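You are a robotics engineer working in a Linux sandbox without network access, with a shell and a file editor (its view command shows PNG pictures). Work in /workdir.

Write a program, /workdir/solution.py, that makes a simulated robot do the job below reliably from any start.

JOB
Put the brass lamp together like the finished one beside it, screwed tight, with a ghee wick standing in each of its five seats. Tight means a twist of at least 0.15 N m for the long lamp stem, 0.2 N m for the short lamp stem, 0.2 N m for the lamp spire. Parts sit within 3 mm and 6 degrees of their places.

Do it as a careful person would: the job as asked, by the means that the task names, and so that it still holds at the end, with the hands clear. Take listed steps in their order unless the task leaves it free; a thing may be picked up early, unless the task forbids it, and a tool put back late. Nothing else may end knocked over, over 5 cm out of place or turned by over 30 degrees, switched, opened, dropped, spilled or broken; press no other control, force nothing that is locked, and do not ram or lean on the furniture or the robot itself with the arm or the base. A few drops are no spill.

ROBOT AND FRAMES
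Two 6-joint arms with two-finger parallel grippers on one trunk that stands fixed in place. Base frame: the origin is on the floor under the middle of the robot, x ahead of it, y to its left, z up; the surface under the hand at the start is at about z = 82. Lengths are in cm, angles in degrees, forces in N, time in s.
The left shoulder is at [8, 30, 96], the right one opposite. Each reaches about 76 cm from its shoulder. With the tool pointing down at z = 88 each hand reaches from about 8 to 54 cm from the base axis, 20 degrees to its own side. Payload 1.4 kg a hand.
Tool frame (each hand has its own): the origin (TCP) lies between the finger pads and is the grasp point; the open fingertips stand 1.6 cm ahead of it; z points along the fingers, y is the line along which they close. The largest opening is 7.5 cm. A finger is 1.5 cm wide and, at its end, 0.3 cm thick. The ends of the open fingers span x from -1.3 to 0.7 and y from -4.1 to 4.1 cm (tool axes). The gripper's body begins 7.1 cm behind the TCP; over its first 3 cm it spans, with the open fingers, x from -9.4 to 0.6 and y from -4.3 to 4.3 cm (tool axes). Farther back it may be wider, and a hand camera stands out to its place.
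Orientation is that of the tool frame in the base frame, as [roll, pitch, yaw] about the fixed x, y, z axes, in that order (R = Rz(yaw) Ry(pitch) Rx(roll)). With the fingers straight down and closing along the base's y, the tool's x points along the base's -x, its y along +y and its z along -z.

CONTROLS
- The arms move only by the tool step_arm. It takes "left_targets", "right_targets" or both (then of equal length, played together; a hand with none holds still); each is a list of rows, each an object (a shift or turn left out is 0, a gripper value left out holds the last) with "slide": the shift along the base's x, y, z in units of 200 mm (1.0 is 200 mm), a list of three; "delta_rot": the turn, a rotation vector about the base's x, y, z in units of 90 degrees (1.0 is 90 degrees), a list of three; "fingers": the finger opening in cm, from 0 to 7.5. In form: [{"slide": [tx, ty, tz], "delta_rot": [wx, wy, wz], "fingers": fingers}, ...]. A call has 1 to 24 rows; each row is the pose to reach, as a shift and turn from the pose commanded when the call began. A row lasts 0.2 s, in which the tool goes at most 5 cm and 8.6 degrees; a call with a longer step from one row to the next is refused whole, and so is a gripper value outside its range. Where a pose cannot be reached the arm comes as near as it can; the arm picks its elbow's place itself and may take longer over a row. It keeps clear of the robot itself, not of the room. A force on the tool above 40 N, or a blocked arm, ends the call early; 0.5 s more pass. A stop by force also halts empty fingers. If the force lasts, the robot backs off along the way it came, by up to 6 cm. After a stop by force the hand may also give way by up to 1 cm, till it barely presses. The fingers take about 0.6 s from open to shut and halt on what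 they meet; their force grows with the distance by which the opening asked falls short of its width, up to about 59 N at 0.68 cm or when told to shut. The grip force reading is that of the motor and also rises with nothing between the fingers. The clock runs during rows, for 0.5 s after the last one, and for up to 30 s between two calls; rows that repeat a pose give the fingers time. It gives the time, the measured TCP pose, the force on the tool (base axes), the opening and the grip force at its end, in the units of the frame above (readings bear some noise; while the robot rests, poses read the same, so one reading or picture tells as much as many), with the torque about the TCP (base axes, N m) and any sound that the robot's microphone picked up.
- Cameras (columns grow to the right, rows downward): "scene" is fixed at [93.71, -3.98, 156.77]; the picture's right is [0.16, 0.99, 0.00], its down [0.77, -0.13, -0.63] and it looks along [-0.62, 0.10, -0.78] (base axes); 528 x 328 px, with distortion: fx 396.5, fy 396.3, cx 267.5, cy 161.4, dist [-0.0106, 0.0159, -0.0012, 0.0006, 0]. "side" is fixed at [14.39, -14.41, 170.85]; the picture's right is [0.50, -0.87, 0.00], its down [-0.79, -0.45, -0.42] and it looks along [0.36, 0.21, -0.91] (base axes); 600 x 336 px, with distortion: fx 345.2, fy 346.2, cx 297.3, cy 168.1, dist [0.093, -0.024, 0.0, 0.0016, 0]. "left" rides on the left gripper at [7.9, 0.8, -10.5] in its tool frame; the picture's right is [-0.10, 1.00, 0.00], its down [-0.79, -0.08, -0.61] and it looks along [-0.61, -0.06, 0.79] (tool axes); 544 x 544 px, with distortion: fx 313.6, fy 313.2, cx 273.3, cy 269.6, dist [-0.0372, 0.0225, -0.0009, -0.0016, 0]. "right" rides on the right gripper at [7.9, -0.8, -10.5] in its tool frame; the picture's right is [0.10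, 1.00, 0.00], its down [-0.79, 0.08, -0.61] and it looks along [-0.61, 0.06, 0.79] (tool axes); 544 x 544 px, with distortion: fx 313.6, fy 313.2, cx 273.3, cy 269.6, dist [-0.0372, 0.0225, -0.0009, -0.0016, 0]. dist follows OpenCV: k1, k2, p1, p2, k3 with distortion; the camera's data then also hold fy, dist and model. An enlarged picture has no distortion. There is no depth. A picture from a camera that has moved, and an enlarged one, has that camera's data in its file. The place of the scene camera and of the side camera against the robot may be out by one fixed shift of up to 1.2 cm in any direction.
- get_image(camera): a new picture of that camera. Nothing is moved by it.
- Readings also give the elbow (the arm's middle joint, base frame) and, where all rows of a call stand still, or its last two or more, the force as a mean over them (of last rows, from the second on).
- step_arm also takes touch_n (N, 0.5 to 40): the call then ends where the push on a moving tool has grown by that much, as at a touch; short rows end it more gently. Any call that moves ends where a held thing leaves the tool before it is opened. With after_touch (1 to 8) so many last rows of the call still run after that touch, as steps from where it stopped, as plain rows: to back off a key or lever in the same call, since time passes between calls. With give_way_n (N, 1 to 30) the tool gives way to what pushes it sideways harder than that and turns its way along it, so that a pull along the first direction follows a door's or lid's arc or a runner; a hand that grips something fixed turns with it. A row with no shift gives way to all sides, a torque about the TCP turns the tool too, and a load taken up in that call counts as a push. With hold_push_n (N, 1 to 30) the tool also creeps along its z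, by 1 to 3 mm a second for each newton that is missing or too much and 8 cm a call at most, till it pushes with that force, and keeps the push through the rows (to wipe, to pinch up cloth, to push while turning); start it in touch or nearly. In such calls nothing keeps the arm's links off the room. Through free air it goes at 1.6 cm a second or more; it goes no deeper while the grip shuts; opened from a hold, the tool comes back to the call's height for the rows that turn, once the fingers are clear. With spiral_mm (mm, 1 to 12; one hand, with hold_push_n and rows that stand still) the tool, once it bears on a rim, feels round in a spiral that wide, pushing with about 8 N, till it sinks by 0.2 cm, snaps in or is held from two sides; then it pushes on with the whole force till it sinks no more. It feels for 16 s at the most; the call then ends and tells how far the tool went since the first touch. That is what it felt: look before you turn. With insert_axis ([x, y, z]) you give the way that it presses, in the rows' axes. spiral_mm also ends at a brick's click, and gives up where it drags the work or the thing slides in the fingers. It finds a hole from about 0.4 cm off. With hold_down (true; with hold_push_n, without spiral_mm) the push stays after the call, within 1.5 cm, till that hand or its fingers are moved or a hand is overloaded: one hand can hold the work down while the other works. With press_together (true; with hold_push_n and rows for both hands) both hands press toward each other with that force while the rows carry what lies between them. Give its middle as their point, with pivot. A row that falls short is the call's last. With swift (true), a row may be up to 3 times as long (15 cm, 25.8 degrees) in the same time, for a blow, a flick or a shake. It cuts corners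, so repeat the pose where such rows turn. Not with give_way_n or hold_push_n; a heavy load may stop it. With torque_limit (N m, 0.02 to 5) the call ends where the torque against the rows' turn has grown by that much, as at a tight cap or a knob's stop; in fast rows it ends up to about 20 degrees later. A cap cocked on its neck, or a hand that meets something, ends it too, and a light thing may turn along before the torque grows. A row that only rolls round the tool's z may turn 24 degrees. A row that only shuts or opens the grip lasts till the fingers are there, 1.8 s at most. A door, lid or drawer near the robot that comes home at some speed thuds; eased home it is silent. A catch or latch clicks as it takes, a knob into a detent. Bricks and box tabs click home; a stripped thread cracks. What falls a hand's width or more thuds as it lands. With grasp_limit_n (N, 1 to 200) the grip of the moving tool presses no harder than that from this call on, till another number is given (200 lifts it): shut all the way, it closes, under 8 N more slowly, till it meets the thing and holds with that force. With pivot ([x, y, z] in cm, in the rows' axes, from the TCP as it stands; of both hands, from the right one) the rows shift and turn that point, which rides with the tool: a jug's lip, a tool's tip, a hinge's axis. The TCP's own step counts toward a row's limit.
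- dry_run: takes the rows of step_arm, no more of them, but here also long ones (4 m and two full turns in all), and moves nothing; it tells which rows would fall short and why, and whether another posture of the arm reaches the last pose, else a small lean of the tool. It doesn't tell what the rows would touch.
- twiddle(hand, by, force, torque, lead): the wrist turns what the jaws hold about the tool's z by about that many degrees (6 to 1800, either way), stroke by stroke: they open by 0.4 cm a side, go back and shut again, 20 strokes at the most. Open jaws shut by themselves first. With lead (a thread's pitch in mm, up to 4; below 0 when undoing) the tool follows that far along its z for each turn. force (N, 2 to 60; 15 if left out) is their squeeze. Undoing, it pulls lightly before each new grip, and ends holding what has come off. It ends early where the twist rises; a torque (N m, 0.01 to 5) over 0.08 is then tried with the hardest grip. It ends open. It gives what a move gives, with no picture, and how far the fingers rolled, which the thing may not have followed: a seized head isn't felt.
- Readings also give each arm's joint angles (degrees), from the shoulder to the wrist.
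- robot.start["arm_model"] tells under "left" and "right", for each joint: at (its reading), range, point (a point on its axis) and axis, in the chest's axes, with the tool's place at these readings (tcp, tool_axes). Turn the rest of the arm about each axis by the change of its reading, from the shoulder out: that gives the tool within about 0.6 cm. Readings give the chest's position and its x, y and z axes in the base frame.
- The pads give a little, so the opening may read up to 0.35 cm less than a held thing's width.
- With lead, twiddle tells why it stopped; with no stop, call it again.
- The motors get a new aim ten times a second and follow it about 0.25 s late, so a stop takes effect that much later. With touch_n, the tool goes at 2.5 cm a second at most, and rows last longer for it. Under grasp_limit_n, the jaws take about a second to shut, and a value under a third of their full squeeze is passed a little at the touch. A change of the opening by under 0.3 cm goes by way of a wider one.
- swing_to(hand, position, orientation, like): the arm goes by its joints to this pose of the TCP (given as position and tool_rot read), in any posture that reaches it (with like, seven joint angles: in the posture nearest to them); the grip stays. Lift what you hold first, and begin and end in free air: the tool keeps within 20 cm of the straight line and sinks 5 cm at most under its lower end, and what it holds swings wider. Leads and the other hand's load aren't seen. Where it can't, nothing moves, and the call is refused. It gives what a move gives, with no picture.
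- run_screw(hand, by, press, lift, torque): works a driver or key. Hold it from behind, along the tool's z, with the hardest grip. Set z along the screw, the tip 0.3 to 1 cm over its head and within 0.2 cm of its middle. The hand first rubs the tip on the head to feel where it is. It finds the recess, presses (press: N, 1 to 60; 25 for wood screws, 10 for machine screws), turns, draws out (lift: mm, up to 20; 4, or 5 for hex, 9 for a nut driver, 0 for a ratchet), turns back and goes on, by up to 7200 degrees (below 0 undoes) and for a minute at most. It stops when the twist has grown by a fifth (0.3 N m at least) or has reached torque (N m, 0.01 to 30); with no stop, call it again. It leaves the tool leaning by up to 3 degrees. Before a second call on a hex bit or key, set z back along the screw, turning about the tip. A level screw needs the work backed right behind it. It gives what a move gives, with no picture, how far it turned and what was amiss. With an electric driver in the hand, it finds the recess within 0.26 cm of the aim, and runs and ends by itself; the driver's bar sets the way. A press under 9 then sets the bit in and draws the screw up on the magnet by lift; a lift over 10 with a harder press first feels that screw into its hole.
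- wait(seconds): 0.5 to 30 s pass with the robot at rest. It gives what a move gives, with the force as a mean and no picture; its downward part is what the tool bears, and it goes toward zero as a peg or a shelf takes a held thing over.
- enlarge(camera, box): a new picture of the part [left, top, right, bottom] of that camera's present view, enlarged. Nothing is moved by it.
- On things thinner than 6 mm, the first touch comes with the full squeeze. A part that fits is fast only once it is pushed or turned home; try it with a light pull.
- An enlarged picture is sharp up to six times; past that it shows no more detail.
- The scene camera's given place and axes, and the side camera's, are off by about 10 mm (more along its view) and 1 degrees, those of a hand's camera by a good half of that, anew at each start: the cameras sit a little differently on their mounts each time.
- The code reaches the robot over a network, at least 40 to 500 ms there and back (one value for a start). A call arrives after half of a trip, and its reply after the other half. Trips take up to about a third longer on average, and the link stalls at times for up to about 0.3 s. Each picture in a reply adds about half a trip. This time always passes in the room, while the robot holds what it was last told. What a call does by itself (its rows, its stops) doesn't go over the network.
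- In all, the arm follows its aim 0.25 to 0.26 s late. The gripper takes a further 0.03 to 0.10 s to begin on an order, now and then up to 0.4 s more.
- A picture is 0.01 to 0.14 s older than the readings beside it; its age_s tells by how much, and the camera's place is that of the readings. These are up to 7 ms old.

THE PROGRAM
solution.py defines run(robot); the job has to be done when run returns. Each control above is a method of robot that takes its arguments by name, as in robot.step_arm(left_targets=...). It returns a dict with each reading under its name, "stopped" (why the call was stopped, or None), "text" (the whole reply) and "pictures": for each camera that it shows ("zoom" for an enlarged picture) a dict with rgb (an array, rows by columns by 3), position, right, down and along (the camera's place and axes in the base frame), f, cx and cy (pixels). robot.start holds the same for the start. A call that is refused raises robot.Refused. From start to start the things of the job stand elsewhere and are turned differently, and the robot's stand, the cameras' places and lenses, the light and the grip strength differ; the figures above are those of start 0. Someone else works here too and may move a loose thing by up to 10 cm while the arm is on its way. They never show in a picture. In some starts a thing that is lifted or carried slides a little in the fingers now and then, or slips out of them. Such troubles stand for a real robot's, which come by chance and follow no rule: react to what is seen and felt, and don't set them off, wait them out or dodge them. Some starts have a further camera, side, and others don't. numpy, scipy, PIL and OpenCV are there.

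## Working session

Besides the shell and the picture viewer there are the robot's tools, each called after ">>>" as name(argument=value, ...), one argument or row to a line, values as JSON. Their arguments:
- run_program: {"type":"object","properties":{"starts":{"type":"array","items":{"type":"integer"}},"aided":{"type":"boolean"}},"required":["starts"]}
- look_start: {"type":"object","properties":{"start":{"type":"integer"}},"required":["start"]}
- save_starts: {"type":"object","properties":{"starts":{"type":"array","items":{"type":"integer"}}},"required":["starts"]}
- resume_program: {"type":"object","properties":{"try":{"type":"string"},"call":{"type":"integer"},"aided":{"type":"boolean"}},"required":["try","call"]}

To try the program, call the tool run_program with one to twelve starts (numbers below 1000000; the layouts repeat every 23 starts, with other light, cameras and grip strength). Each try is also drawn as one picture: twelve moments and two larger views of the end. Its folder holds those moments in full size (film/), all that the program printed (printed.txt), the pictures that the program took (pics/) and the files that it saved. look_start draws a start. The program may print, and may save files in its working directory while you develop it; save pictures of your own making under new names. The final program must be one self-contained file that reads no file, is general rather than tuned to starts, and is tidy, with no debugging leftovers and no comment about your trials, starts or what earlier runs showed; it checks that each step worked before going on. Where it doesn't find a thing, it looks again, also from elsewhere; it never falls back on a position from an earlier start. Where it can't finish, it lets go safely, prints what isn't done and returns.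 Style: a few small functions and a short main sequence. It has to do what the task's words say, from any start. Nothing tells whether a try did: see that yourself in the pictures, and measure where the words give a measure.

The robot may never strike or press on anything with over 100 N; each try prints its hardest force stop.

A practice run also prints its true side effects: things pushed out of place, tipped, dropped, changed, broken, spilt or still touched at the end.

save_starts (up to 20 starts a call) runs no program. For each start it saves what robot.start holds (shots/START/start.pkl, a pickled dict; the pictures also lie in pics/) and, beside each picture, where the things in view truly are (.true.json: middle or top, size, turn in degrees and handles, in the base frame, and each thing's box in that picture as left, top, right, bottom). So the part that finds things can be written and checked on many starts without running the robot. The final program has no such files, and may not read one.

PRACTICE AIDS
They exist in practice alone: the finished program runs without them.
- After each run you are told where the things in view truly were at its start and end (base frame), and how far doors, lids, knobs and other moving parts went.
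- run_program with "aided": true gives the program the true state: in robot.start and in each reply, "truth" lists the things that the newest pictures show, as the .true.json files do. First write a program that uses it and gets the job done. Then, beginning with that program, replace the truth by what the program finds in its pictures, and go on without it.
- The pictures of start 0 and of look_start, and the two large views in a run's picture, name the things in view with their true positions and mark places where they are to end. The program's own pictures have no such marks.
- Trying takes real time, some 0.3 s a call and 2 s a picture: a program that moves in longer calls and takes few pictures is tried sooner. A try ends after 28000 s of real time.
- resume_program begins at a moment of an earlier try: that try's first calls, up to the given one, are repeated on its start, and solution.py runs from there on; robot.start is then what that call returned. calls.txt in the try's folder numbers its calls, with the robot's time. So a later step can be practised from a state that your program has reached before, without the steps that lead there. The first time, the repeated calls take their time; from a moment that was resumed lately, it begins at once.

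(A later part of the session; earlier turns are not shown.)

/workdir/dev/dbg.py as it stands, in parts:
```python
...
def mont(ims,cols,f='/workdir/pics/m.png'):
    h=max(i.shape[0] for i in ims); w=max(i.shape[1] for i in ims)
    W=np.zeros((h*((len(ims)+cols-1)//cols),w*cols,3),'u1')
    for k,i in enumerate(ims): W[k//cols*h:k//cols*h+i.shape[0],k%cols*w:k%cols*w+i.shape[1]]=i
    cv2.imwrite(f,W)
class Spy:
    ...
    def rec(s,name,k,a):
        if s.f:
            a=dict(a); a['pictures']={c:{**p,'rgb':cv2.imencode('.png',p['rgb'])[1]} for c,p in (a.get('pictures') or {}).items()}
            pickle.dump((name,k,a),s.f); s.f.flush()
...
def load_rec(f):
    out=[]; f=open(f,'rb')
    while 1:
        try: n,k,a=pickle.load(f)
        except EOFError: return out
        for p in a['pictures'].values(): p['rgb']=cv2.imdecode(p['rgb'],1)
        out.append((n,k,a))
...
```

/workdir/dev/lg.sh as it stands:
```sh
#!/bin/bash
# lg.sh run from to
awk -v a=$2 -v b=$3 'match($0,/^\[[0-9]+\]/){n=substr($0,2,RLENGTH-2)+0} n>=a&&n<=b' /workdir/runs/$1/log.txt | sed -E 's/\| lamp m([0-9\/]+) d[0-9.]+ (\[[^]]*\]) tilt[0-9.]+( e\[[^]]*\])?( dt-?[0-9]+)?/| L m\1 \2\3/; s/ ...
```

```bash
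cd /workdir/dev; cat src/f_*.py src/g_*.py
```

```text
# ---------------------------------------------------------------- finding things

# What is looked for, in this order, and how much of its outline it must show.
STAGES = [(("finished lamp", "dish", "lamp", "collar"), 0.43), (("long stem", "short stem", "spire"), 0.5),
          (("wick",), 0.7), (("wick",), 0.48)]


def grid(middle, half, step):
    xs, ys = (np.arange(m - h, m + h, step) for m, h in zip(middle, np.broadcast_to(half, 2)))
    return np.stack(np.meshgrid(xs, ys, COUNTER), -1).reshape(-1, 3)


def at_rest(thing, axes, spot=ORIGIN):
    """The thing with these axes, resting with its middle over the spot."""
    skin = thing.placed(pose(axes=axes)).skin()
    return thing.placed(pose(spot - [*axes[:2, 2] * (skin @ axes[:, 2]).mean(), skin[:, 2].min()], axes))


def ways_to_rest(thing, tilt):
    if thing.kind == "board":
        yaws = range(-90, 90, 3)
    elif tilt:
        yaws = range(0, 360, 24 if thing.kind == "wick" else 12)
    else:
        yaws = [0] if thing.is_round else range(0, 360 if thing.kind == "lamp" else 72, 12)
    return [at_rest(thing, turn(yaw * UP) @ turn([0, tilt, 0])) for yaw in yaws]


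def proposals(views, shapes, places, shown, count, blur=2.5):
    """Tries the shapes at all the places, in the views that show each place, and gives the best few."""
    found, cells = [], places[:, :2] // 12
    for cell, shape in itertools.product(np.unique(cells, axis=0), shapes):
        some = (cells == cell).all(1)
        spots, middle, total = places[some], places[some].mean(0), 0
        for view, sees in zip(views, shown[:, some]):
            if sees.any():
                points, outward = view.outline(shape.placed(pose(middle) @ shape.T))
                total = total + sees * view.agreement(points + (spots - middle)[:, None], outward, True, blur).mean(1)
        scores = total / (shown[:, some].sum(0) + 0.3)
        found += [(scores[i], spots[i], shape) for i in peaks(scores, spots, count)]
    best = peaks(np.array([row[0] for row in found]), np.array([row[1] for row in found]), count)
    return [shape.placed(pose(spot) @ shape.T) for _, spot, shape in (found[i] for i in best)]


def peaks(scores, places, count, apart=1.8):
    order, best = np.argsort(-scores), []
    while len(order) and len(best) < count:
        best.append(order[0])
        order = order[norm(places[order] - places[order[0]]) > apart]
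    return best


def slack(thing, shift):
    """The spread of a resting thing's pose."""
    if thing.is_raised:
        return spread(shift, 5, 0.15, 8)
    return spread(shift, 5, 0.05, 8) if thing.tilt > 3 else spread(shift, 0, 0, 0 if thing.is_round else 4)


def adjust(scene, views, reaches=(6, 4, 3, 2, 2)):
    """Brings the cameras of these views and all known things into agreement."""
    marks = scene.things + [scene.board]
    free = {thing: slack(thing, 0.5) for thing in marks} | {view.camera: spread(0.7, 0.7, spin=0.7) for view in views}
    refine(views, marks, free, reaches)


def find_board(scene, view):
    places = grid((50, 0), (24, 45), 0.8)
    places = places[view.shows(places) & (sample(cv2.blur(view.tone[..., 1], (99, 99)), view.project(places)) > 25)]
    boards = proposals([view], ways_to_rest(scene.board, 0), places, np.ones((1, len(places))), 3, blur=5)
    boards += [Thing("board", moved(board.T, by=90 * UP)) for board in boards]
    for board in boards:
        search([view], [board], board, spread(0.8, 0.5, spin=1.5), blurs=(6, 4, 2))
    if not boards:
        raise Trouble("the board was not found")
    scene.board = max(boards, key=lambda board: evidence([view], board))
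    level = pose([*scene.board.place[:2], COUNTER], turn(bearing(scene.board.T[:, 0]) * UP))
    view.camera.T, scene.board.T = level @ inverse(scene.board.T) @ view.camera.T, level


def overlaps(thing, others):
    skin = thing.skin()
    hull = Block(skin)
    return any((hull.distance(other.skin()) < -0.15).any() or np.median(Block(low).distance(skin)) < 0
               for other in others for low in [other.skin()[other.skin()[:, 2] < other.place[2] + 10]]
               if norm(other.place - thing.place) < 20)


def find_kinds(scene, views, kinds, places, least):
    """Adds the lost things of these kinds, the most telling outlines first."""
    wanted = {kind: Thing(kind, pose(), PIECES.get(kind, lamp_pieces(scene.done))) for kind in scene.lost if kind in kinds}
    if not wanted:
        return
    golden = np.array([view.is_golden(places + UP) for view in views])
    places, golden = places[golden.any(0)], golden[:, golden.any(0)]
    shown = np.array([view.shows(places + 0.5 * UP, scene.things) for view in views])
    likely = (golden & shown).sum(0) > 0.6 * shown.sum(0)
    found = [thing for kind in wanted for tilt in TILTS.get(kind, [0]) for thing in
             proposals(views, ways_to_rest(wanted[kind], tilt), places[likely], shown[:, likely], 9 if kind == "wick" else 3)]
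    found += [Thing(kind, lamp.T @ pose(resting_place(kind, place))) for lamp in scene.all("lamp")
              for kind, place in scene.to_do[:1] if kind in wanted and kind != "wick"]
    for thing in found:
        search(views, [thing], thing, slack(thing, 0.3), blurs=(2.5, 1.5), others=scene.things)
        refine(views, [thing], {thing: slack(thing, 0.3)}, (3, 2, 2), scene.things)
    while found := [thing for thing in found if thing.kind in scene.lost
                    and not overlaps(thing, scene.things) and match(views, thing, scene.things) > least]:
        found.sort(key=lambda thing: evidence(views, thing, scene.things))
        scene.things.append(found.pop())


def find_lost(scene, views, stages=STAGES):
    places = grid((50, 10), (30, 56), 0.4)
    places[:, 2] = scene.ground(places)
    for kinds, least in stages:
        find_kinds(scene, views, kinds, places, least)
    adjust(scene, views)


def check_seats(scene):
    """Books each seat as filled or empty by what close pictures of the dish show."""
    views = look(scene, scene.left, {scene.lamp: slack(scene.lamp, 0.3)}, scene.lamp.at(LEVEL["dish"]))
    for place in WICK_PLACES:
        wick = Thing("wick", scene.lamp.T @ pose(place))
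        scene.book(("wick", place), False)
        refine(views, [wick], {wick: spread(0.2, 3, 0.1)}, (5, 3, 2), scene.things)
        scene.book(("wick", place), match(views, wick, scene.things) > 0.45 and scene.sits(wick, place))
    return views


def search_dish(scene):
    """Looks into the dish for wicks, in their seats or not."""
    spire = Thing("spire", pose(scene.lamp.at(LEVEL["spire"])))
    travel(scene, scene.left, stand_off(grip_pose(spire, scene.left.heading_to(spire.place), 50), 1.5))
    views, floor = check_seats(scene), grid((0, 0), 5.8, 0.2) * [1, 1, 0]
    find_kinds(scene, views[:2], ["wick"], floor[abs(norm(floor) - 3.9) < 1.9] + scene.lamp.at(WICK_PLACES[0][2]), 0.55)


def locate(scene, view, error):
    """Finds a camera's true pose from the known things in its picture; tells whether that worked."""
    marks, given = scene.things + [scene.board], view.camera.T
    search([view], marks, view.camera, error, blurs=(12, 8, 8, 6, 4, 3, 2), others=marks)
    refine([view], marks, {view.camera: spread(0.7, 1, spin=1)})
    found = np.concatenate([hits([view], mark, marks) for mark in marks])
    if found.sum() < 0.35 * len(found) + 30:
        view.camera.T = given
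    return view.camera.T is not given


def fit_mount(arm, views):
    """Finds the hand camera's place on the gripper from where its pictures show the fingers."""
    outlines = [(FINGER_OUTLINE + (0, arm.width / 2, 0)) * (1, side, 1) for side in (1, -1)]
    fingers = [Thing("fingers", np.eye(4), [(Wire(outline, ORIGIN, golden=False), ORIGIN) for outline in outlines])]
    views = [copy.copy(view) for view in views]
    for view in views:
        view.camera, view.links = arm.mount, []
    search(views, fingers, arm.mount, spread(0.4, 0.4, spin=0.4), blurs=(8, 6, 5, 4, 3, 2, 1.5))
    refine(views, fingers, {arm.mount: spread(0.2, 0.2, spin=0.2)}, reaches=(4, 3, 2, 2))


def look_around(scene, arm, overview, shift):
    """Pictures of the things from several poses of the hand; they also tell where hand and camera truly are."""
    middle, views, joints = np.mean([thing.place for thing in scene.things + [scene.board]], 0), [], []
    out = np.clip(norm((middle - arm.shoulder[:3, 3])[:2]) - 20, 26, 40) + shift
    for swing, distance, height, heading, lean in ((0, 26, 101, 0, 12), (25, 24, 102, 10, 20), (0, out, 98, 0, 42),
                                                   (-22, out - 2, 99, 45, 30), (14, out - 4, 100, -40, 28)):
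        T = reach_pose(arm, arm.heading_to(middle) + arm.side * swing + shift, distance, height, arm.side * heading, lean)
        if leeway(arm.joints_for(T)) > 1 and min(Room(scene, arm).gaps(arm.joints_for(T))) > 4:
            travel(scene, arm, T, WIDE_OPEN)
            if locate(scene, view := scene.hand_view(arm), spread(1.3, 3, spin=3)):
                views, joints = views + [view], joints + [arm.q]
                if len(views) == 2:
                    find_lost(scene, [overview, *views], STAGES[:1])
                arm.calibrate(joints, views)
    park(scene, arm)
    return joints, views


def drop_doubtful(scene, views, least):
    scene.things = [thing for thing in scene.things if (hits(views, thing, scene.things) - least).sum() >= 0]


def survey(scene, shift):
    """Looks for all the things from the scene camera and both hands, and calibrates the cameras and the arms on them."""
    overview = scene.mosaic()
    if not scene.things:
        find_board(scene, overview)
    drop_doubtful(scene, [overview], 0.4)
    find_lost(scene, [overview])
    for arm in scene.arms:
        if not arm.has_moved:
            leave_start(scene, arm)
        park(scene, arm)
    tours = {arm: look_around(scene, arm, overview, shift) for arm in scene.arms}
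    views = [overview] + [view for _, seen in tours.values() for view in seen]
    adjust(scene, views)
    drop_doubtful(scene, views, 0.45)
    scene.things = scene.without(*(wick for wick in scene.all("wick") if wick.is_raised or match(views, wick, scene.things) < 0.75))
    find_lost(scene, views, STAGES[:-1])
    for arm, (joints, seen) in tours.items():
        fit_mount(arm, seen)
        arm.calibrate(joints, seen)
    if len(scene.done) >= len(LEVEL):
        search_dish(scene)
    find_lost(scene, views, STAGES[-1:])
    scene.home = scene.lamp.place.copy()
    places = np.vstack([scene.board.skin(), scene.any("finished lamp")[0].place, *(thing.place for thing in scene.things)])
    scene.zone = scene.zone or Block([(x, y, z) for x, y, _ in places for z in (0, 2 * COUNTER)])
    return views




# ---------------------------------------------------------------- choosing grips and places

# A way to hold a thing: how freely (not at all below 0), the tool's heading and lean, and its lean against the thing.
Way = collections.namedtuple("Way", "ease heading lean slant")
Move = collections.namedtuple("Move", "ease arm thing take goal leave", defaults=[None] * 5)
EASY, STROKE_STEP = 1.6, 7.5


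def grip_pose(thing, heading, lean):
    point, depth = thing.at(thing.grip.height), thing.grip.depth
    if thing.lies:
        point[2], depth = max(point[2], thing.skin()[:, 2].min() + 1.2), 0.95
        heading = bearing(thing.axis * (thing.axis @ ring(1, 0, np.radians(heading))))
    return pose(point, tool_axes(heading, lean)) @ pose(-depth * UP)


def stand_off(T, share=1.0):
    return moved(T, share * (2.5 * UP - 3.5 * T[:3, 2]))


def approach(T):
    return [stand_off(T), stand_off(T, 2.2)]


def opening(thing):
    return min(WIDE_OPEN, thing.grip.width + thing.grip.play)


def ease(room, poses, width, floor=0):
    """How freely the arm takes all these poses, by the joints' leeway and the gaps; not exact below floor."""
    joints = [room.arm.joints_for(T) for T in poses]
    least = min(EASY, *(leeway(q) / 8 for q in joints))
    for q in joints:
        if least > floor:
            gap, fingertips = room.gaps(q, width)
            least = min(least, gap - 0.4 if fingertips > 0.1 else -1)
    return least


def ways_to_hold(scene, arm, thing, leans=None, rise=2, *left_out):
    """The best way at each of these leans to grip the thing and lift it by rise."""
    room, ways = Room(scene, arm, thing, *left_out, bed=thing.place), []
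    leans = range(-48 if thing.lies else 24, 60, 4) if leans is None else leans
    if thing.lies:
        choices = [([bearing(side * thing.axis)], side * thing.tilt) for side in (1, -1)]
    else:
        choices = [(arm.heading_to(thing.place) + np.array(sorted(range(-126, 127, 9), key=abs)), 0)]
    for lean, (headings, tilt) in itertools.product(leans, choices):
        best = Way(0, 0, 0, 0)
        for heading in headings:
            cost = 0.003 * abs(heading - headings[0]) + 0.004 * abs(abs(lean) - 36)
            if EASY - cost > best.ease:
                T = grip_pose(thing, heading, lean)
                value = ease(room, [T, moved(T, rise * UP), *approach(T)], opening(thing), best.ease)
                best = max(best, Way(value * (1 - cost / EASY), heading, lean, lean + tilt))
        ways += [best] * bool(best.ease > 0)
    return ways


def best_move(scene, arm, thing, takes, goal, rise=2, tip=0):
    """The freest way from one of these grips to the goal, where the thing may be left tipped by tip degrees."""
    leans = [lean for lean in range(-52, 60, 4) if goal.lies or any(abs(lean - take.slant) <= tip for take in takes)]
    moves = [Move(2 / (1 / take.ease + 1 / leave.ease) * (1 - abs(take.slant - leave.slant) / 50), arm, thing, take, goal, leave)
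             for leave in ways_to_hold(scene, arm, goal, leans, rise, thing)
             for take in takes if abs(take.slant - leave.slant) <= tip]
    return max([Move(0), *moves], key=lambda move: move.ease)


def elbow_room(scene, thing, spots, *left_out):
    """The gap that the thing would have to the others at each spot; below 0 where it can't stand."""
    skin = inner(thing.T, thing.skin())
    radius, base = (norm(points[:, :2]).max() for points in (skin, skin[skin[:, 2] < 0.1]))
    others = np.vstack([other.skin()[:, :2] for other in scene.without(thing, *left_out)])
    brink = abs(scene.board_distance(spots)) - base - 0.7
    return np.where(brink > 0, cKDTree(others).query(spots[:, :2])[0] - radius, brink)


def free_spots(scene, arm, thing, count=8):
    spots = grid(scene.board.place[:2], (26, 44), 1.0)
    spots[:, 2] = scene.ground(spots)
    spots = spots[scene.zone.distance(spots) < -2]
    far = np.max([norm((spots - each.shoulder[:3, 3])[:, :2]) for each in (arm, scene.left)], 0)
    gaps = elbow_room(scene, thing, spots)
    scores = np.minimum(gaps, 6) - 0.4 * np.maximum(far - 50, 0) - 0.03 * norm(spots - thing.place)
    spots, scores = spots[gaps > 1], scores[gaps > 1]
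    return spots[peaks(scores, spots, count, 4)]


def moves_aside(scene, thing):
    """Moves that stand the thing on a free spot; failing these, moves that lay it the other way round."""
    takes = {arm: ways for arm in scene.arms if (ways := ways_to_hold(scene, arm, thing))}
    tip = thing.lies * (30 if thing.kind == "wick" else 10)
    for swings in ([None], [110, -110] * bool(thing.lies)):
        moves = []
        for arm, swing in itertools.product(takes, swings):
            for spot in free_spots(scene, arm, thing):
                axes = turn((arm.heading_to(spot) + swing) * UP) @ turn([0, thing.tilt, 0]) if swing else np.eye(3)
                moves.append(best_move(scene, arm, thing, takes[arm], at_rest(thing, axes, spot), tip=tip))
        if moves := [move for move in moves if move.ease > 0]:
            return moves
    return []


def handiness(scene, arm, thing, leans, *left_out):
    """How freely the arm could take the thing once the lamp stands complete."""
    future = copy.copy(scene)
    future.things = scene.without(*left_out) + [Thing("finished lamp", scene.lamp.T)]
    return max((way.ease for way in ways_to_hold(future, arm, thing, leans)), default=0)


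def best_move_aside(scene, thing):
    def worth(move):
        after = handiness(scene, scene.left, move.goal, (40, 48), thing)
        return 2 / (1 / move.ease + 1 / (after + 0.3 * thing.lies)) if after or thing.lies else 0

    return max([Move(0)] + [move._replace(ease=worth(move)) for move in moves_aside(scene, thing)], key=lambda move: move.ease)


def next_move(scene, thing, goal, rise):
    """The left arm's move that brings the thing to its goal, or else a move that prepares for that."""
    direct = best_move(scene, scene.left, thing, ways_to_hold(scene, scene.left, thing) * bool(thing.tilt < 12), goal, rise)
    if direct.take and direct.take.ease > 0.45 * EASY:
        return direct
    aside = best_move_aside(scene, thing)
    return aside if 0.45 * aside.ease > (direct.take.ease if direct.take else 0) else direct


def widest_sweep(scene, part):
    """The lean and the headings of the longest stroke that turns a part on the lamp, and the heading to come in by."""
    room, straight = Room(scene, scene.left, part, scene.lamp), scene.left.heading_to(part.place)
    best = 0, [], 0
    for lean in (40, 32, 48, 56, 64):
        poses = {heading: grip_pose(part, heading, lean) for heading in straight - np.arange(-8, 9) * STROKE_STEP}
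        for is_free, run_of in itertools.groupby(poses, key=lambda heading: ease(room, [poses[heading]], opening(part)) > 1):
            sweep = list(run_of)
            if is_free and len(sweep) > len(best[1]) + 1:
                if entries := [heading for heading in sweep if ease(room, approach(poses[heading]), opening(part)) > 0.6]:
                    best = lean, sweep, around(entries, straight, 0)[0]
    if len(best[1]) < 5:
        raise Trouble(f"there is no room to turn the {part.kind}")
    return best


def around(headings, middle, angle):
    """The part of a sweep, this angle wide, that lies nearest to the middle."""
    return sorted(sorted(headings, key=lambda heading: abs(heading - middle))[:1 + round(angle / STROKE_STEP)], reverse=True)


def handiest_wick(scene):
    """A wick that is on the lamp already, or else the one that is easiest to take."""
    def worth(wick):
        arms = scene.arms if wick.lies or not ways_to_hold(scene, scene.left, wick, (32, 40)) else [scene.left]
        ways = [way for arm in arms for way in ways_to_hold(scene, arm, wick, (-40, -16, 8, 32) if wick.lies else (32, 40))]
        return wick.is_raised, max(ways, default=[0])[0] / len(arms)

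    return max(scene.any("wick"), key=worth)


def seat_angles(scene, turned=0):
    """The empty seats' angles round the lamp, from its side toward the left shoulder, after a clockwise turn."""
    near = scene.left.heading_to(scene.lamp.place) + turned - bearing(scene.lamp.T[:, 0])
    return np.array([(bearing(place) - near) % 360 - 180 for _, place in scene.to_do])


def homeward(scene):
    """A small shift that undoes the lamp's creeping and keeps it clear of the finished lamp and within easy reach."""
    most = 32 / np.ptp(scene.lamp.skin()[:, 2]).clip(12)
    spots = scene.lamp.place + np.vstack([ORIGIN, *(ring(r, 0, np.arange(0, 6.2, 0.4)) for r in (most / 2, most))])
    gaps = elbow_room(scene, Thing("foot", scene.lamp.T), spots, scene.lamp)
    apart, far = norm(spots - scene.any("finished lamp")[0].place), norm((spots - scene.left.shoulder[:3, 3])[:, :2])
    scores = 3 * np.minimum(gaps, 3) + 2 * np.minimum(apart, 21) - np.maximum(far, 50) - 0.8 * norm(spots - scene.home)
    return spots[scores.argmax()] - scene.lamp.place
```

```bash
cd /workdir/dev; cat src/h_*.py src/i_*.py; cat ed.py rp.py
```

```text
# ---------------------------------------------------------------- handling the parts

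IN_HAND = spread(0.3, 3, spin=2)
TIGHT = 0.32  # N m as read, with the joints' friction
PUSH = 13  # N down on the lamp, so that the friction under its foot bears that twist


def reach_for(scene, arm, thing, heading, lean):
    """Brings the open fingers round the thing, looking at it on the way."""
    park(scene, scene.other(arm))
    travel(scene, arm, stand_off(grip_pose(thing, heading, lean), 2.2), opening(thing))
    for share in (1, 0.25, 0):
        look(scene, arm, {thing: slack(thing, 0.3)})
        arm.glide(stand_off(grip_pose(thing, heading, lean), share), pace=0.6)
    arm.settle(grip_pose(thing, heading, lean))


def holds_load(arm):
    if arm.load:
        arm.send([], SHUT)
    return arm.load and arm.width > SHUT + 0.06


def grip(arm, thing):
    arm.send([], 0 if thing.lies else SHUT, grasp_limit_n=thing.grip.squeeze)
    if abs(arm.width - thing.grip.width) > 0.5 or arm.width < SHUT + 0.06:
        raise Trouble(f"the fingers did not close on the {thing.kind}")


def pick_up(scene, arm, thing, way):
    reach_for(scene, arm, thing, way.heading, way.lean)
    grip(arm, thing)
    arm.load, arm.hold, arm.lift = thing, inverse(arm.T) @ thing.T, thing.grip.weight
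    arm.hold[1, 3] = 0
    arm.glide(moved(arm.T, 2 * UP), pace=0.3)


def let_go(arm):
    arm.relax()
    play, arm.load = arm.load.grip.play if arm.load else 2, None
    arm.send([], arm.width + play)


def put_down(scene, arm, goal, way):
    """Lowers the load till it bears on the counter, and leaves it there."""
    thing, T, ground = arm.load, grip_pose(goal, way.heading, way.lean), scene.ground(goal.place)
    travel(scene, arm, moved(T, 2 * UP))
    for height in (0.7, -0.15):
        look(scene, arm, {thing: IN_HAND})
        T = moved(T, (ground + height - thing.placed(T @ arm.hold).skin()[:, 2].min()) * UP)
        arm.glide(T, pace=0.2)
    let_go(arm)
    thing.T = moved(thing.T, by=turn_between(thing.axis, goal.axis))
    thing.T[2, 3] += ground - thing.skin()[:, 2].min()
    arm.glide(stand_off(T, 2.2), pace=0.4)
    look(scene, arm, {thing: slack(thing, 0.4)})


def fit_on(scene, place, mouth, way):
    """Lowers the left hand's load to a place on the lamp, whose stud or rim begins mouth above that place."""
    arm, thing, lamp = scene.left, scene.left.load, scene.lamp
    reach = outer(lamp.T, place + mouth * UP) - arm.shoulder[:3, 3]
    slant = -reach * [1, 1, 0] * reach[2] / dot(reach[:2], reach[:2])

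    def way_in(height):
        return outer(lamp.T, place) + height * UP + max(height - mouth + 0.1, 0) * slant

    def over(height, T):
        held = thing.placed(T @ arm.hold)
        return moved(T, way_in(height) - held.place, turn_between(held.axis, UP), held.place)

    travel(scene, arm, over(mouth + 1.8, pose(axes=tool_axes(way.heading, way.lean))))
    for _ in range(16):
        look(scene, arm, {thing: IN_HAND, lamp: slack(lamp, 0.15)}, way_in(mouth))
        height = thing.place[2] - way_in(0)[2]
        aside = norm(thing.place - way_in(height))
        if aside < 0.25 and height < 0.2:
            let_go(arm)
            return arm.glide(stand_off(arm.T, 2), pace=0.5)
        if aside < 0.25 and height < mouth - 0.25:
            arm.glide(over(-0.15, arm.T), pace=0.2)
        elif aside < 0.09 and thing.tilt < 2 and mouth + 0.1 < height < mouth + 0.7:
            arm.dip(height - max(mouth - 0.7, -0.2))
        else:
            if height < mouth + 0.1:
                arm.dip(height - mouth - 0.5)
            arm.settle(over(mouth + 0.4, arm.T), (0.05, 0.05, 0.2), arm.hold[:3, 3])
    arm.glide(over(mouth + 1.8, arm.T), pace=0.3)
    raise Trouble(f"the {thing.kind} did not go into its place")


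def carry_out(scene, move, finish=None):
    """Makes the move; if it can't be finished, puts the thing back."""
    origin = move.thing.placed(move.thing.T)
    pick_up(scene, move.arm, move.thing, move.take)
    try:
        (finish or functools.partial(put_down, scene, move.arm, move.goal))(move.leave)
    except Trouble:
        if holds_load(move.arm):
            put_down(scene, move.arm, origin, move.take)
        raise


def bring(scene, thing, place, mouth):
    """Puts a thing in a place on the lamp, first standing it up or passing it nearer if need be."""
    for _ in range(4):
        goal = thing.placed(scene.lamp.T @ pose(place))
        move = next_move(scene, thing, goal, mouth + 1.8)
        if move.goal is goal:
            return carry_out(scene, move, functools.partial(fit_on, scene, place, mouth))
        if move.ease:
            carry_out(scene, move)
    raise Trouble(f"the {thing.kind} can't be brought to the lamp")


def stroke(scene, part, lean, headings, push, shift=ORIGIN):
    """Turns a part on the lamp clockwise through the headings; gives the twist that this took at the end."""
    arm, lamp = scene.left, scene.lamp
    arm.glide(grip_pose(part, headings[0], lean))
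    look(scene, arm, {lamp: slack(lamp, 0.3), part: spread(0.3, 1, 0.1)})
    arm.settle(grip_pose(part, headings[0], lean), 0.3)
    grip(arm, part)
    arm.lift, hold = -push, inner(arm.T, part.at(part.grip.height))
    poses = map(moved, [grip_pose(part, heading, lean) for heading in headings], np.linspace(0, shift, len(headings)))
    arm.follow([arm.q] + [arm.joints_for(T) for T in poses][1:], rest=3)
    twist, drift = arm.moment[2], (outer(arm.T, hold) - part.place) * [1, 1, 0]
    let_go(arm)
    lamp.T, part.T = moved(lamp.T, drift), pose(part.place + drift)
    return twist


def back_out(arm, part, heading, lean):
    arm.glide(grip_pose(part, heading, lean))
    arm.glide(stand_off(arm.T, 2), pace=0.6)


def screw_tight(scene, part):
    lean, headings, entry = widest_sweep(scene, part)
    reach_for(scene, scene.left, part, entry, lean)
    for count in range(int(2500 / STROKE_STEP / (len(headings) - 1))):
        if stroke(scene, part, lean, headings, PUSH if count else 3) > TIGHT:
            twist = stroke(scene, part, lean, around(headings, entry, 45), PUSH, homeward(scene))
            if twist > TIGHT and abs(part.place - scene.lamp.at(LEVEL[part.kind]))[2] < 0.2:
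                return back_out(scene.left, part, entry, lean)
    raise Trouble(f"the {part.kind} did not come tight")


def join(scene, part, place):
    """Checks that the part sits in its place; from then on it is a piece of the lamp."""
    lamp = scene.lamp
    look(scene, scene.left, {lamp: slack(lamp, 0.3), part: spread(0.2, 3, spin=3)}, lamp.at(place[2]))
    if not scene.sits(part, place):
        raise Trouble(f"the {part.kind} does not sit in its place")
    if not part.is_round:
        lamp.T = pose(lamp.place, turn(bearing(part.T[:, 0]) * UP))
    scene.things.remove(part)
    scene.book((part.kind, place), True)


def find_yaw(scene):
    """Finds how the lamp has turned on the board: by the dish's spouts, then by the wicks."""
    lamp = scene.lamp
    views = look(scene, scene.left, {}, lamp.at(LEVEL["dish"]))
    for yaws in (range(-36, 36, 6), range(0, 360, 72)):
        trials = [lamp.placed(moved(lamp.T, by=yaw * UP)) for yaw in yaws]
        edges = [[view.edges(trial, scene.without(lamp)) for view in views] for trial in trials]
        scores = [np.concatenate([view.agreement(points[None], outward, rim, 4)[0]
                                  for view, (points, _, outward, rim) in zip(views, row) if len(points)]).mean() for row in edges]
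        lamp.T = trials[np.argmax(scores)].T
        refine(views, [lamp], {lamp: slack(lamp, 0.3)}, (8, 5, 3), scene.things)


def turn_lamp(scene, angle):
    """Turns the whole lamp on the board by its spire, clockwise so that it stays tight, as far as one stroke goes."""
    spire = Thing("spire", pose(scene.lamp.at(LEVEL["spire"])))
    lean, headings, entry = widest_sweep(scene, spire)
    headings = around(headings, entry, angle)
    reach_for(scene, scene.left, spire, entry, lean)
    stroke(scene, spire, lean, headings, 0, homeward(scene))
    scene.lamp.T = moved(scene.lamp.T, by=(headings[-1] - headings[0]) * UP)
    back_out(scene.left, spire, entry, lean)
    find_yaw(scene)


def make_room(scene, part):
    """Moves those other parts aside that could not be gripped any more once the lamp has grown."""
    loose = [thing for thing in scene.things if thing.kind in GRIP]
    for thing in loose:
        if thing is not part and not any(handiness(scene, arm, thing, None, *loose) > 0.6 for arm in scene.arms):
            if (move := best_move_aside(scene, thing)).ease:
                carry_out(scene, move)


def mount(scene, kind, place):
    part, lamp = scene.any(kind)[0], scene.lamp
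    if not part.is_raised:
        make_room(scene, part)
    rest = resting_place(kind, place)
    if part.place[2] > lamp.at(rest[2] + 0.28)[2] or not part.is_raised:
        bring(scene, part, rest, lamp.skin()[:, 2].max() - lamp.at(rest[2])[2])
    if kind in THREADED:
        screw_tight(scene, part)
    if not lamp.is_round:
        find_yaw(scene)
    join(scene, part, place)


def set_wick(scene):
    """Sets a wick in a side seat; after the first, the lamp is turned to bring all the empty seats within reach."""
    wick, empty = handiest_wick(scene), len(scene.to_do)
    for _ in range(6):
        if empty < 5 and abs(seat_angles(scene)).max() > 124 and not wick.is_raised:
            turn_lamp(scene, min(range(0, 360, 3), key=lambda turned: max(abs(seat_angles(scene, turned)).max(), 100)))
    _, place = scene.to_do[abs(seat_angles(scene) + 85).argmin()]
    bring(scene, wick, np.array(place), 0.3)
    scene.things.remove(wick)
    check_seats(scene)
    if len(scene.to_do) >= empty:
        raise Trouble("a wick does not stand in its seat")


# ---------------------------------------------------------------- the job

def free_hand(scene, arm):
    """Sets down what the hand still holds, opens it and draws it back; its load then counts as lost."""
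    load = arm.load
    if holds_load(arm):
        height = load.skin()[:, 2].min() - scene.ground(load.place)
        arm.glide(moved(arm.T, -min(height, 3) * UP), pace=0.2)
    if load or Room(scene, arm).gaps(arm.q)[0] < 2.5:
        let_go(arm)
        arm.glide(stand_off(arm.T, 2), pace=0.4)
    park(scene, arm)
    scene.things = scene.without(load)


def attempt(scene, action, *arguments):
    """Tells whether the action went through."""
    try:
        action(scene, *arguments)
    except (Trouble, scene.robot.Refused) as trouble:
        print("Trouble:", trouble)
        return False
    return True


def assemble(scene, shift):
    survey(scene, shift)
    while scene.to_do:
        if scene.to_do[0][0] == "wick":
            set_wick(scene)
        else:
            mount(scene, *scene.to_do[0])


def run(robot):
    scene = Scene(robot)
    for shift in (0, 3, -3, 6, -6) * 2:
        attempt(scene, assemble, shift)
        for arm in scene.arms:
            if arm.has_moved and not attempt(scene, free_hand, arm):
                attempt(scene, free_hand, arm)
        if not scene.to_do:
            return print("The lamp is put together and its wicks are set.")
    print("Not done:", ", ".join(kind for kind, _ in scene.to_do))
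def sub(f,a,b):
    import glob
    f=f if '.' in f else glob.glob(f'/workdir/dev/src/{f}_*.py')[0]
    s=open(f).read(); assert s.count(a)==1,(f,a,s.count(a)); open(f,'w').write(s.replace(a,b))
def put(f,name,new):
    """replace top-level def/class name by new text"""
    import glob,re
    f=f if '.' in f else glob.glob(f'/workdir/dev/src/{f}_*.py')[0]
    s=open(f).read(); m=re.search(r'^(def|class) '+name+r'\b.*?(?=\n\n\n|\n*\Z)',s,re.S|re.M); assert m,name
    open(f,'w').write(s[:m.start()]+new.strip('\n')+s[m.end():] if new else s[:m.start()]+s[m.end():].lstrip('\n'))

import sys; sys.path.insert(0,'/workdir')
import solution as S
from solution import *
os.makedirs('/tmp/rp',exist_ok=True); os.chdir('/tmp/rp'); open('log.txt','w')
def at(run,state,call=None):
    call=state if call is None else call
    r=Replay(run); r.i=call
    for n,k,a in r.log[:call+1]: r.start={**r.start,**a} if state is not None else r.start
    r=spy(r,call); sc=restore(r,f'/workdir/runs/{run}/state{state}.pkl') if state is not None else Scene(r)
    for a in sc.arms: a.has_moved=state is not None
    return sc
```

```bash
cd /workdir/dev; ./lg.sh 019_start63 140 210 220; echo; cat ../runs/019_start73/printed.txt | tail; tail -5 ../runs/019_start73/log.txt | cut -c1-200; ls ../runs/019_start73 ../runs/019_start52 ../runs/019_start55; df -h /workdir; free -m
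```

```text
[140] -> stroke 0.11 long stem [([51.0, 21.4, 90.2], 98.0, 0, 85.3)] | foot [([51.0, 21.4, 84.2], -34.0, 0, 82.0)]
[142] l| L m79 [51.53 22.09 82. ] e[0.53 0.69 0. ] | long m78 d0.06 [51.51 22.09 85.24] tilt0.2 e[ 0.53 0.68 -0.11] dt0
[143] -> grip w3.65 f53.0 at[ 0.07 -0.03 -0.03]
[146] -> stroke 0.07 long stem [([51.0, 21.4, 90.1], -15.0, 0, 85.3)] | foot [([51.0, 21.4, 84.2], -34.0, 0, 82.0)]
[148] l| L m80 [51.57 22.08 82. ] e[0.57 0.68 0. ] | long m78 d0.08 [51.54 22.06 85.2 ] tilt0.2 e[ 0.55 0.66 -0.05] dt0
[149] -> grip w3.7 f52.5 at[ 0.06 -0. 0.1 ]
[152] -> stroke 0.07 long stem [([51.0, 21.4, 90.1], -129.0, 0, 85.2)] | foot [([51.0, 21.4, 84.2], -34.0, 0, 82.0)]
[154] l| L m76 [51.57 22.11 82. ] e[0.57 0.71 0. ] | long m83 d0.11 [51.51 22.06 85.14] tilt0.2 e[ 0.52 0.65 -0.11] dt0
[155] -> grip w3.71 f52.7 at[-0.04 -0.04 0.01]
[158] -> stroke 0.48 long stem [([50.8, 21.7, 90.1], 134.0, 0, 85.2)] | foot [([50.8, 21.7, 84.2], -52.0, 0, 82.0)]
[160] l| L m76 [51.43 22.19 82. ] e[0.63 0.49 0. ] | long m83 d0.07 [51.38 22.19 85.12] tilt0.3 e[ 0.57 0.46 -0.13] dt0
[161] -> grip w3.7 f53.0 at[0.01 0.02 0.06]
[164] -> stroke 0.57 long stem [([51.8, 21.3, 90.1], 110.0, 0, 85.2)] | foot [([51.8, 21.3, 84.2], -75.0, 0, 82.0)]
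[169] l| L m74/81/28 [52.45 21.62 82. ] e[0.65 0.32 0. ] | long m94/19/94 d0.46 [52.11 21.71 85.25] tilt0.1 e[0.31 0.42 0. ] dt0
[169] TROUBLE the long stem does not sit in its place ['attempt', 'assemble', 'mount', 'join']
[169] free_hand left
[171] free_hand right
[171] survey 
[204] -> survey 11 views lost ['long stem'] done 0 
 finis m72 [52.27 42.18 82. ] tilt0 e[0.41 0.74 0. ] dt0 
 dish m61 [60.36 -4.45 82.9 ] tilt0 e[ 0.47 0.59 -0. ] dt0 
 colla m88 [ 52.96 -18.51 82.9 ] tilt0 e[0.46 0.49 0.05] dt0 
 short m85 [ 35.33 -15.98 82. ] tilt0 e[0.43 0.52 0. ] dt0 
 spire m84 [46.09 5.99 82. ] tilt0 e[0.39 0.59 0. ] dt0 
 wick m85 [ 38.81 -28.55 82. ] tilt0 e[0.41 0.45 0.05] dt0 
 wick m90 [37.23 -5.99 83.07] tilt90 e[ 0.32 0.55 -0.02] dt-0 
 lamp m56 [52.26 21.93 82. ] tilt0 e[0.46 0.63 0. ] dt0 
 wick m69 [38.18 -2.75 82.9 ] tilt0 e[0.38 0.55 0.05] dt0 
 wick m64 [ 40.41 -10.47 82.9 ] tilt0 e[0.41 0.53 0.05] dt0 
 wick m60 [ 40.42 -15.49 82.9 ] tilt0 e[0.42 0.51 0.05] dt0
[204] STATE mount t491 cpu200 real1215
[204] mount long stem
[204] TROUBLE the long stem was not found ['attempt', 'assemble', 'mount', 'any']
[204] END t491 cpu200 real1215

[0] survey 
../runs/019_start52:
log.txt
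pics
printed.txt
rec.pkl
solution.py

../runs/019_start55:
log.txt
pics
printed.txt
rec.pkl
solution.py

../runs/019_start73:
calls.txt
film
film.png
log.txt
pics
printed.txt
rec.pkl
solution.py
Filesystem      Size  Used Avail Use% Mounted on
/dev/vda        252G  4.3G   77G   6% /
               total        used        free      shared  buff/cache   available
Mem:            3984         312        3728          13         135        3672
Swap:              0           0           0
```

View /workdir/runs/019_start63/look0169.jpg

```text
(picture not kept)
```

```bash
cd /workdir/dev; ./lg.sh 019_start58 40 48 140; ./lg.sh 019_start58 575 800 200
```

```text
[41] l| spire m89 d0.03 [57.04 21.81 82. ] tilt0.0 e[-0.96 1.11 0. ] dt0
[43] l| spire m92 d0.02 [57.05 21.82 82. ] tilt0.0 e[-0.95 1.12 0. ] dt0
[45] l| spire m74 d0.10 [57.09 21.73 82. ] tilt0.0 e[-0.91 1.03 0. ] dt0
[576] l| wick m93 d0.04 [33.97 14.58 82. ] tilt0.0 e[-1.03 0.68 0.05] dt0
[578] l| wick m89 d0.09 [34.05 14.55 82. ] tilt0.0 e[-0.95 0.65 0.05] dt0
[582] -> grip w0.37 f54.3 at[-0.06 -0.08 0.88]
[583] -> pick_up w0.4 F[-0.5 0. -4.2] short[-0.27 0.04 -0.9 0.23 0.08 -0.07] sag[-0. -0. -0. -0. 0. -0.] [34.17 14.67 84.29] e[-0.84 0.88 -0.06] dt-0
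[583] STATE fit t1207 cpu356 real2079
[583] fit_on [ 4.62 0. 17.22] 0.30
[587] l| wick m84/56/82 d0.19 [ 44.02 29.73 101.33] tilt1.4 e[-1.15 0.9 0.08] dt0 | L m77/71/65 [46.09 25.6 82. ] e[-1.11 0.9 0. ] hold[-0.17 -0.02 0.89]
[592] l| wick m76/0/84 d0.14 [44.23 29.89 99.68] tilt0.6 e[-1.07 0.9 0.13] dt-1 | L m71/71/64 [46.13 25.66 82. ] e[-1.07 0.96 0. ] hold[-0.15 -0.04 0.92]
[596] l| wick m76/4/81 d0.14 [44.36 29.97 99.32] tilt1.0 e[-1.05 1. 0.07] dt-1 | L m71/73/64 [46.15 25.69 82. ] e[-1.05 0.99 0. ] hold[-0.14 -0.05 0.88]
[602] l| L m66/72/66 [46.16 25.8 82. ] e[-1.04 1.1 0. ]
[602] STATE wick t1239 cpu379 real2138
[602] set_wick 
[602] turn_lamp 
[604] l| spire m65 d0.05 [ 46.2 25.82 101.2 ] tilt0.2 e[-1.01 1.13 0.1 ] dt0
[606] l| spire m82 d0.03 [ 46.17 25.81 101.2 ] tilt0.5 e[-1.05 1.12 0.1 ] dt0
[608] l| spire m77 d0.03 [ 46.15 25.83 101.19] tilt0.1 e[-1.04 1.13 0.09] dt0
[612] l| L m73 [46.16 25.79 82. ] e[-1.04 1.09 0. ] | spire m82 d0.03 [ 46.13 25.83 101.21] tilt0.2 e[-1.07 1.11 0.11] dt0
[613] -> grip w2.94 f56.2 at[ 0.06 -0.02 0.24]
[616] -> stroke 0.35 spire [([47.9, 24.2, 104.6], 48.0, 0, 101.1)] | foot [([47.9, 24.2, 84.2], 66.0, 0, 82.0)]
[618] find_yaw -6
[621] look l tip 0.35 0.2
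[621] -> find_yaw -4 dish [([48.5, 24.2, 99.8], 86.0, 0, 98.5)]
[621] STATE move t1278 cpu391 real2193
[621] carry_out wick left take[ 1.54 -43.2 52. 52. ] leave[ 0.62 -11.03 52. 52. ] to [48.14 29.53 99.22] tilt0
[623] l| wick m90 d0.09 [33.85 4.52 82. ] tilt0.0 e[-0.95 0.92 0.05] dt0
[625] l| wick m83 d0.02 [33.83 4.53 82. ] tilt0.0 e[-0.97 0.93 0.05] dt0
[627] l| wick m92 d0.13 [33.94 4.45 82. ] tilt0.0 e[-0.86 0.85 0.05] dt0
[631] -> grip w0.34 f47.0 at[-0.06 0.01 0.84]
[632] -> pick_up w0.43 F[ 0.2 0.5 -3.4] short[-0.1 -0.49 -0.76 0.41 0.02 -0.09] sag[-0. -0. -0. -0. 0. -0.] [34.1 4.3 84.35] e[-0.81 0.91 -0. ] dt-0
[632] STATE fit t1298 cpu392 real2210
[632] fit_on [ 1.43 4.39 17.22] 0.30
[636] l| wick m82/92/76 d0.39 [ 47.32 29.77 101.23] tilt1.5 e[-1.24 1.14 0.08] dt1 | L m77/73/67 [46.58 25.32 82. ] e[-1.32 1.12 0. ] hold[-0.07 -0.02 0.67]
[641] l| wick m83/88/0 d0.20 [48.48 29.51 99.94] tilt0.1 e[-1.12 1.11 0.09] dt-1 | L m76/74/68 [46.73 25.34 82. ] e[-1.17 1.14 0. ] hold[-0.08 -0.02 0.71]
[649] l| wick m78/85/0 d0.15 [48.48 29.45 99.82] tilt2.2 e[-1.08 1.18 0.06] dt1 | L m75/74/68 [46.8 25.35 82. ] e[-1.1 1.15 0. ] hold[-0.03 -0.01 0.68]
[653] l| wick m92/95/12 d0.22 [ 48.52 29.81 100.08] tilt0.4 e[-1.07 1.11 0.13] dt-1 | L m73/72/66 [46.82 25.35 82. ] e[-1.08 1.15 0. ] hold[-0.06 -0. 0.65]
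[661] l| wick m82/86/28 d0.06 [48.43 29.65 99.74] tilt0.8 e[-1.07 1.13 0.09] dt-0 | L m75/74/66 [46.82 25.36 82. ] e[-1.08 1.16 0. ] hold[-0.01 -0.02 0.65]
[665] l| wick m69/48/0 d0.54 [48.97 29.48 99.21] tilt0.8 e[-0.64 1. -0.04] dt-0 | L m74/75/66 [46.82 25.36 82. ] e[-1.08 1.16 0. ] hold[-0.23 -0.04 1.01]
[673] l| wick m80/23/36 d0.12 [48.4 29.69 99.84] tilt0.7 e[-0.68 1.09 -0.01] dt-1 | L m77/73/65 [46.82 25.36 82. ] e[-1.08 1.16 0. ] hold[-0.21 -0.01 0.97]
[678] l| wick m83/21/0 d0.11 [48.56 29.71 99.75] tilt0.6 e[-0.62 1.01 0. ] dt-1 | L m78/73/65 [46.82 25.36 82. ] e[-1.08 1.16 0. ] hold[-0.25 -0.01 1.04]
[682] l| wick m78/44/0 d0.14 [48.9 29.66 99.44] tilt1.1 e[-0.49 1.03 -0.01] dt-4 | L m76/74/65 [46.82 25.36 82. ] e[-1.08 1.16 0. ] hold[-0.28 -0.06 1.12]
[692] l| wick m83/37/0 d0.16 [48.52 29.51 99.72] tilt0.9 e[-0.37 0.99 -0.03] dt-4 | L m76/73/64 [46.82 25.36 82. ] e[-1.08 1.16 0. ] hold[-0.32 -0.07 1.19]
[696] l| wick m83/15/44 d0.20 [ 48.42 29.73 100.01] tilt1.7 e[-0.44 1. -0.04] dt-2 | L m74/73/65 [46.82 25.36 82. ] e[-1.08 1.16 0. ] hold[-0.3 -0.08 1.17]
[703] l| wick m88/31/0 d0.19 [48.57 29.7 99.74] tilt1.2 e[-0.39 0.99 -0.01] dt-1 | L m76/73/66 [46.82 25.35 82. ] e[-1.08 1.15 0. ] hold[-0.36 -0.09 1.27]
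[707] l| wick m71/35/0 d0.11 [48.76 29.63 99.49] tilt0.6 e[-0.33 0.94 -0.06] dt-2 | L m78/73/66 [46.82 25.36 82. ] e[-1.08 1.16 0. ] hold[-0.36 -0.12 1.29]
[714] l| wick m78/33/32 d0.21 [48.46 29.81 99.84] tilt2.1 e[-0.39 1. -0.01] dt-1 | L m77/73/65 [46.82 25.36 82. ] e[-1.08 1.16 0. ] hold[-0.38 -0.08 1.32]
[720] l| wick m75/34/36 d0.08 [48.41 29.69 99.91] tilt1.5 e[-0.35 0.98 -0.04] dt1 | L m77/73/66 [46.82 25.36 82. ] e[-1.08 1.16 0. ] hold[-0.37 -0.06 1.34]
[727] l| wick m89/24/32 d0.14 [48.39 29.63 99.93] tilt1.0 e[-0.53 1.02 -0.02] dt0 | L m75/74/65 [46.82 25.34 82. ] e[-1.08 1.14 0. ] hold[-0.31 -0.09 1.19]
[734] put_down 
[736] l| wick m83 d0.13 [33.88 4.79 83.86] tilt3.6 e[-0.67 0.6 0.01] dt-0 hold[-0.22 -0.12 1.11]
[738] l| wick m81 d0.07 [33.71 4.82 82.36] tilt3.3 e[-0.75 0.64 0.01] dt-1 hold[-0.19 -0.08 1. ]
[743] l| wick m97 d0.43 [33.66 4.77 82. ] tilt0.0 e[-1.04 0.97 0.05] dt0
[743] TROUBLE the wick did not go into its place ['attempt', 'assemble', 'set_wick', 'bring', 'carry_out', 'fit_on']
[743] free_hand left
[745] free_hand right
[745] survey 
[782] l| L m85/74/65 [46.85 25.37 82. ] e[-1.05 1.17 0. ]
[782] -> survey 11 views lost [] done 6 
 finis m59 [55.67 44.99 82. ] tilt0 e[-1.11 1.29 -0. ] dt0 
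 lamp m69 [46.84 25.35 82. ] tilt0 e[-1.06 1.15 0. ] dt0 
 wick m93 [33.62 4.84 82. ] tilt0 e[-1.08 1.04 0.05] dt0 
 wick m94 [35.81 -7.31 83.6 ] tilt118 e[-1.05 1. 0.04] dt1 
 wick m87 [ 37.56 -15.5 82. ] tilt0 e[-0.94 0.9 0.05] dt0 
 wick m71 [39.11 8.68 82.9 ] tilt0 e[-0.99 0.98 0.05] dt0
[782] STATE wick t1561 cpu527 real2696
[782] set_wick 
[782] STATE move t1561 cpu528 real2696
[782] carry_out wick left take[ 1.54 -43.09 52. 52. ] leave[ 0.62 -10.85 52. 52. ] to [48.58 29.63 99.22] tilt0
[784] l| wick m97 d0.10 [33.64 4.74 82. ] tilt0.0 e[-1.06 0.94 0.05] dt0
[786] l| wick m6 d3.60 [30.25 5.93 82. ] tilt0.0 e[-4.75 -3.47 0.05] dt0
[786] TROUBLE the wick is not where it was expected ['attempt', 'assemble', 'set_wick', 'bring', 'carry_out', 'pick_up', 'reach_for', 'look', 'look']
[786] END t1581 cpu529 real2709
```

```bash
cd /workdir/dev; cat > /tmp/m.py <<'E'
import sys; sys.path.insert(0,'/workdir/dev')
from rp import *
L=load_rec('/workdir/runs/019_start58/rec.pkl')
for i in (634,641,661,665,673,784,785,786):
    print(i,L[i][0],L[i][2]['time'] if 'time' in L[i][2] else '',[(t['centre'],t['tilt']) for t in L[i][2].get('truth') or [] if t['name']=='ghee wick'])
d='/workdir/runs/019_start58/'
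a=[cv2.imread(d+f'look{n:04d}.jpg') for n in (661,665,673)]
ims=[]
for x in a: ims+= [x[:544,:544], x[:544,876+166:876+166+544]]
ims+=[cv2.imread(d+f'look{n:04d}.jpg') for n in (784,786)]
mont(ims,4)
E
python3 /tmp/m.py
```

```text
634 get_image  [([52.5, 23.8, 100.8], 0), ([40.1, 7.7, 84.5], 0), ([48.6, 28.6, 102.8], 1), ([35.4, -8.2, 82.8], 117), ([38.5, -16.4, 83.6], 0)]
641 enlarge  [([52.5, 23.8, 100.8], 0), ([40.1, 7.7, 84.5], 0), ([49.6, 28.4, 101.5], 1), ([35.4, -8.2, 82.8], 117), ([38.5, -16.4, 83.6], 0)]
661 enlarge  [([52.5, 23.8, 100.8], 0), ([40.1, 7.7, 84.5], 0), ([49.5, 28.5, 101.3], 1), ([35.4, -8.2, 82.8], 117), ([38.5, -16.4, 83.6], 0)]
665 enlarge  [([52.5, 23.8, 100.8], 0), ([40.1, 7.7, 84.5], 0), ([49.6, 28.5, 100.9], 1), ([35.4, -8.2, 82.8], 117), ([38.5, -16.4, 83.6], 0)]
673 enlarge  [([52.5, 23.8, 100.8], 0), ([40.1, 7.7, 84.5], 0), ([49.1, 28.6, 101.5], 2), ([35.4, -8.2, 82.8], 117), ([38.5, -16.4, 83.6], 0)]
784 get_image  [([52.5, 23.8, 100.8], 0), ([40.1, 7.7, 84.5], 0), ([34.7, 3.8, 83.6], 0), ([35.4, -8.2, 82.8], 117), ([38.5, -16.4, 83.6], 0)]
785 step_arm 1581.3 [([52.5, 23.8, 100.8], 0), ([40.1, 7.7, 84.5], 0), ([35.0, 9.3, 83.6], 0), ([35.4, -8.2, 82.8], 117), ([38.5, -16.4, 83.6], 0)]
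786 get_image  [([52.5, 23.8, 100.8], 0), ([40.1, 7.7, 84.5], 0), ([35.0, 9.4, 83.6], 0), ([35.4, -8.2, 82.8], 117), ([38.5, -16.4, 83.6], 0)]
```

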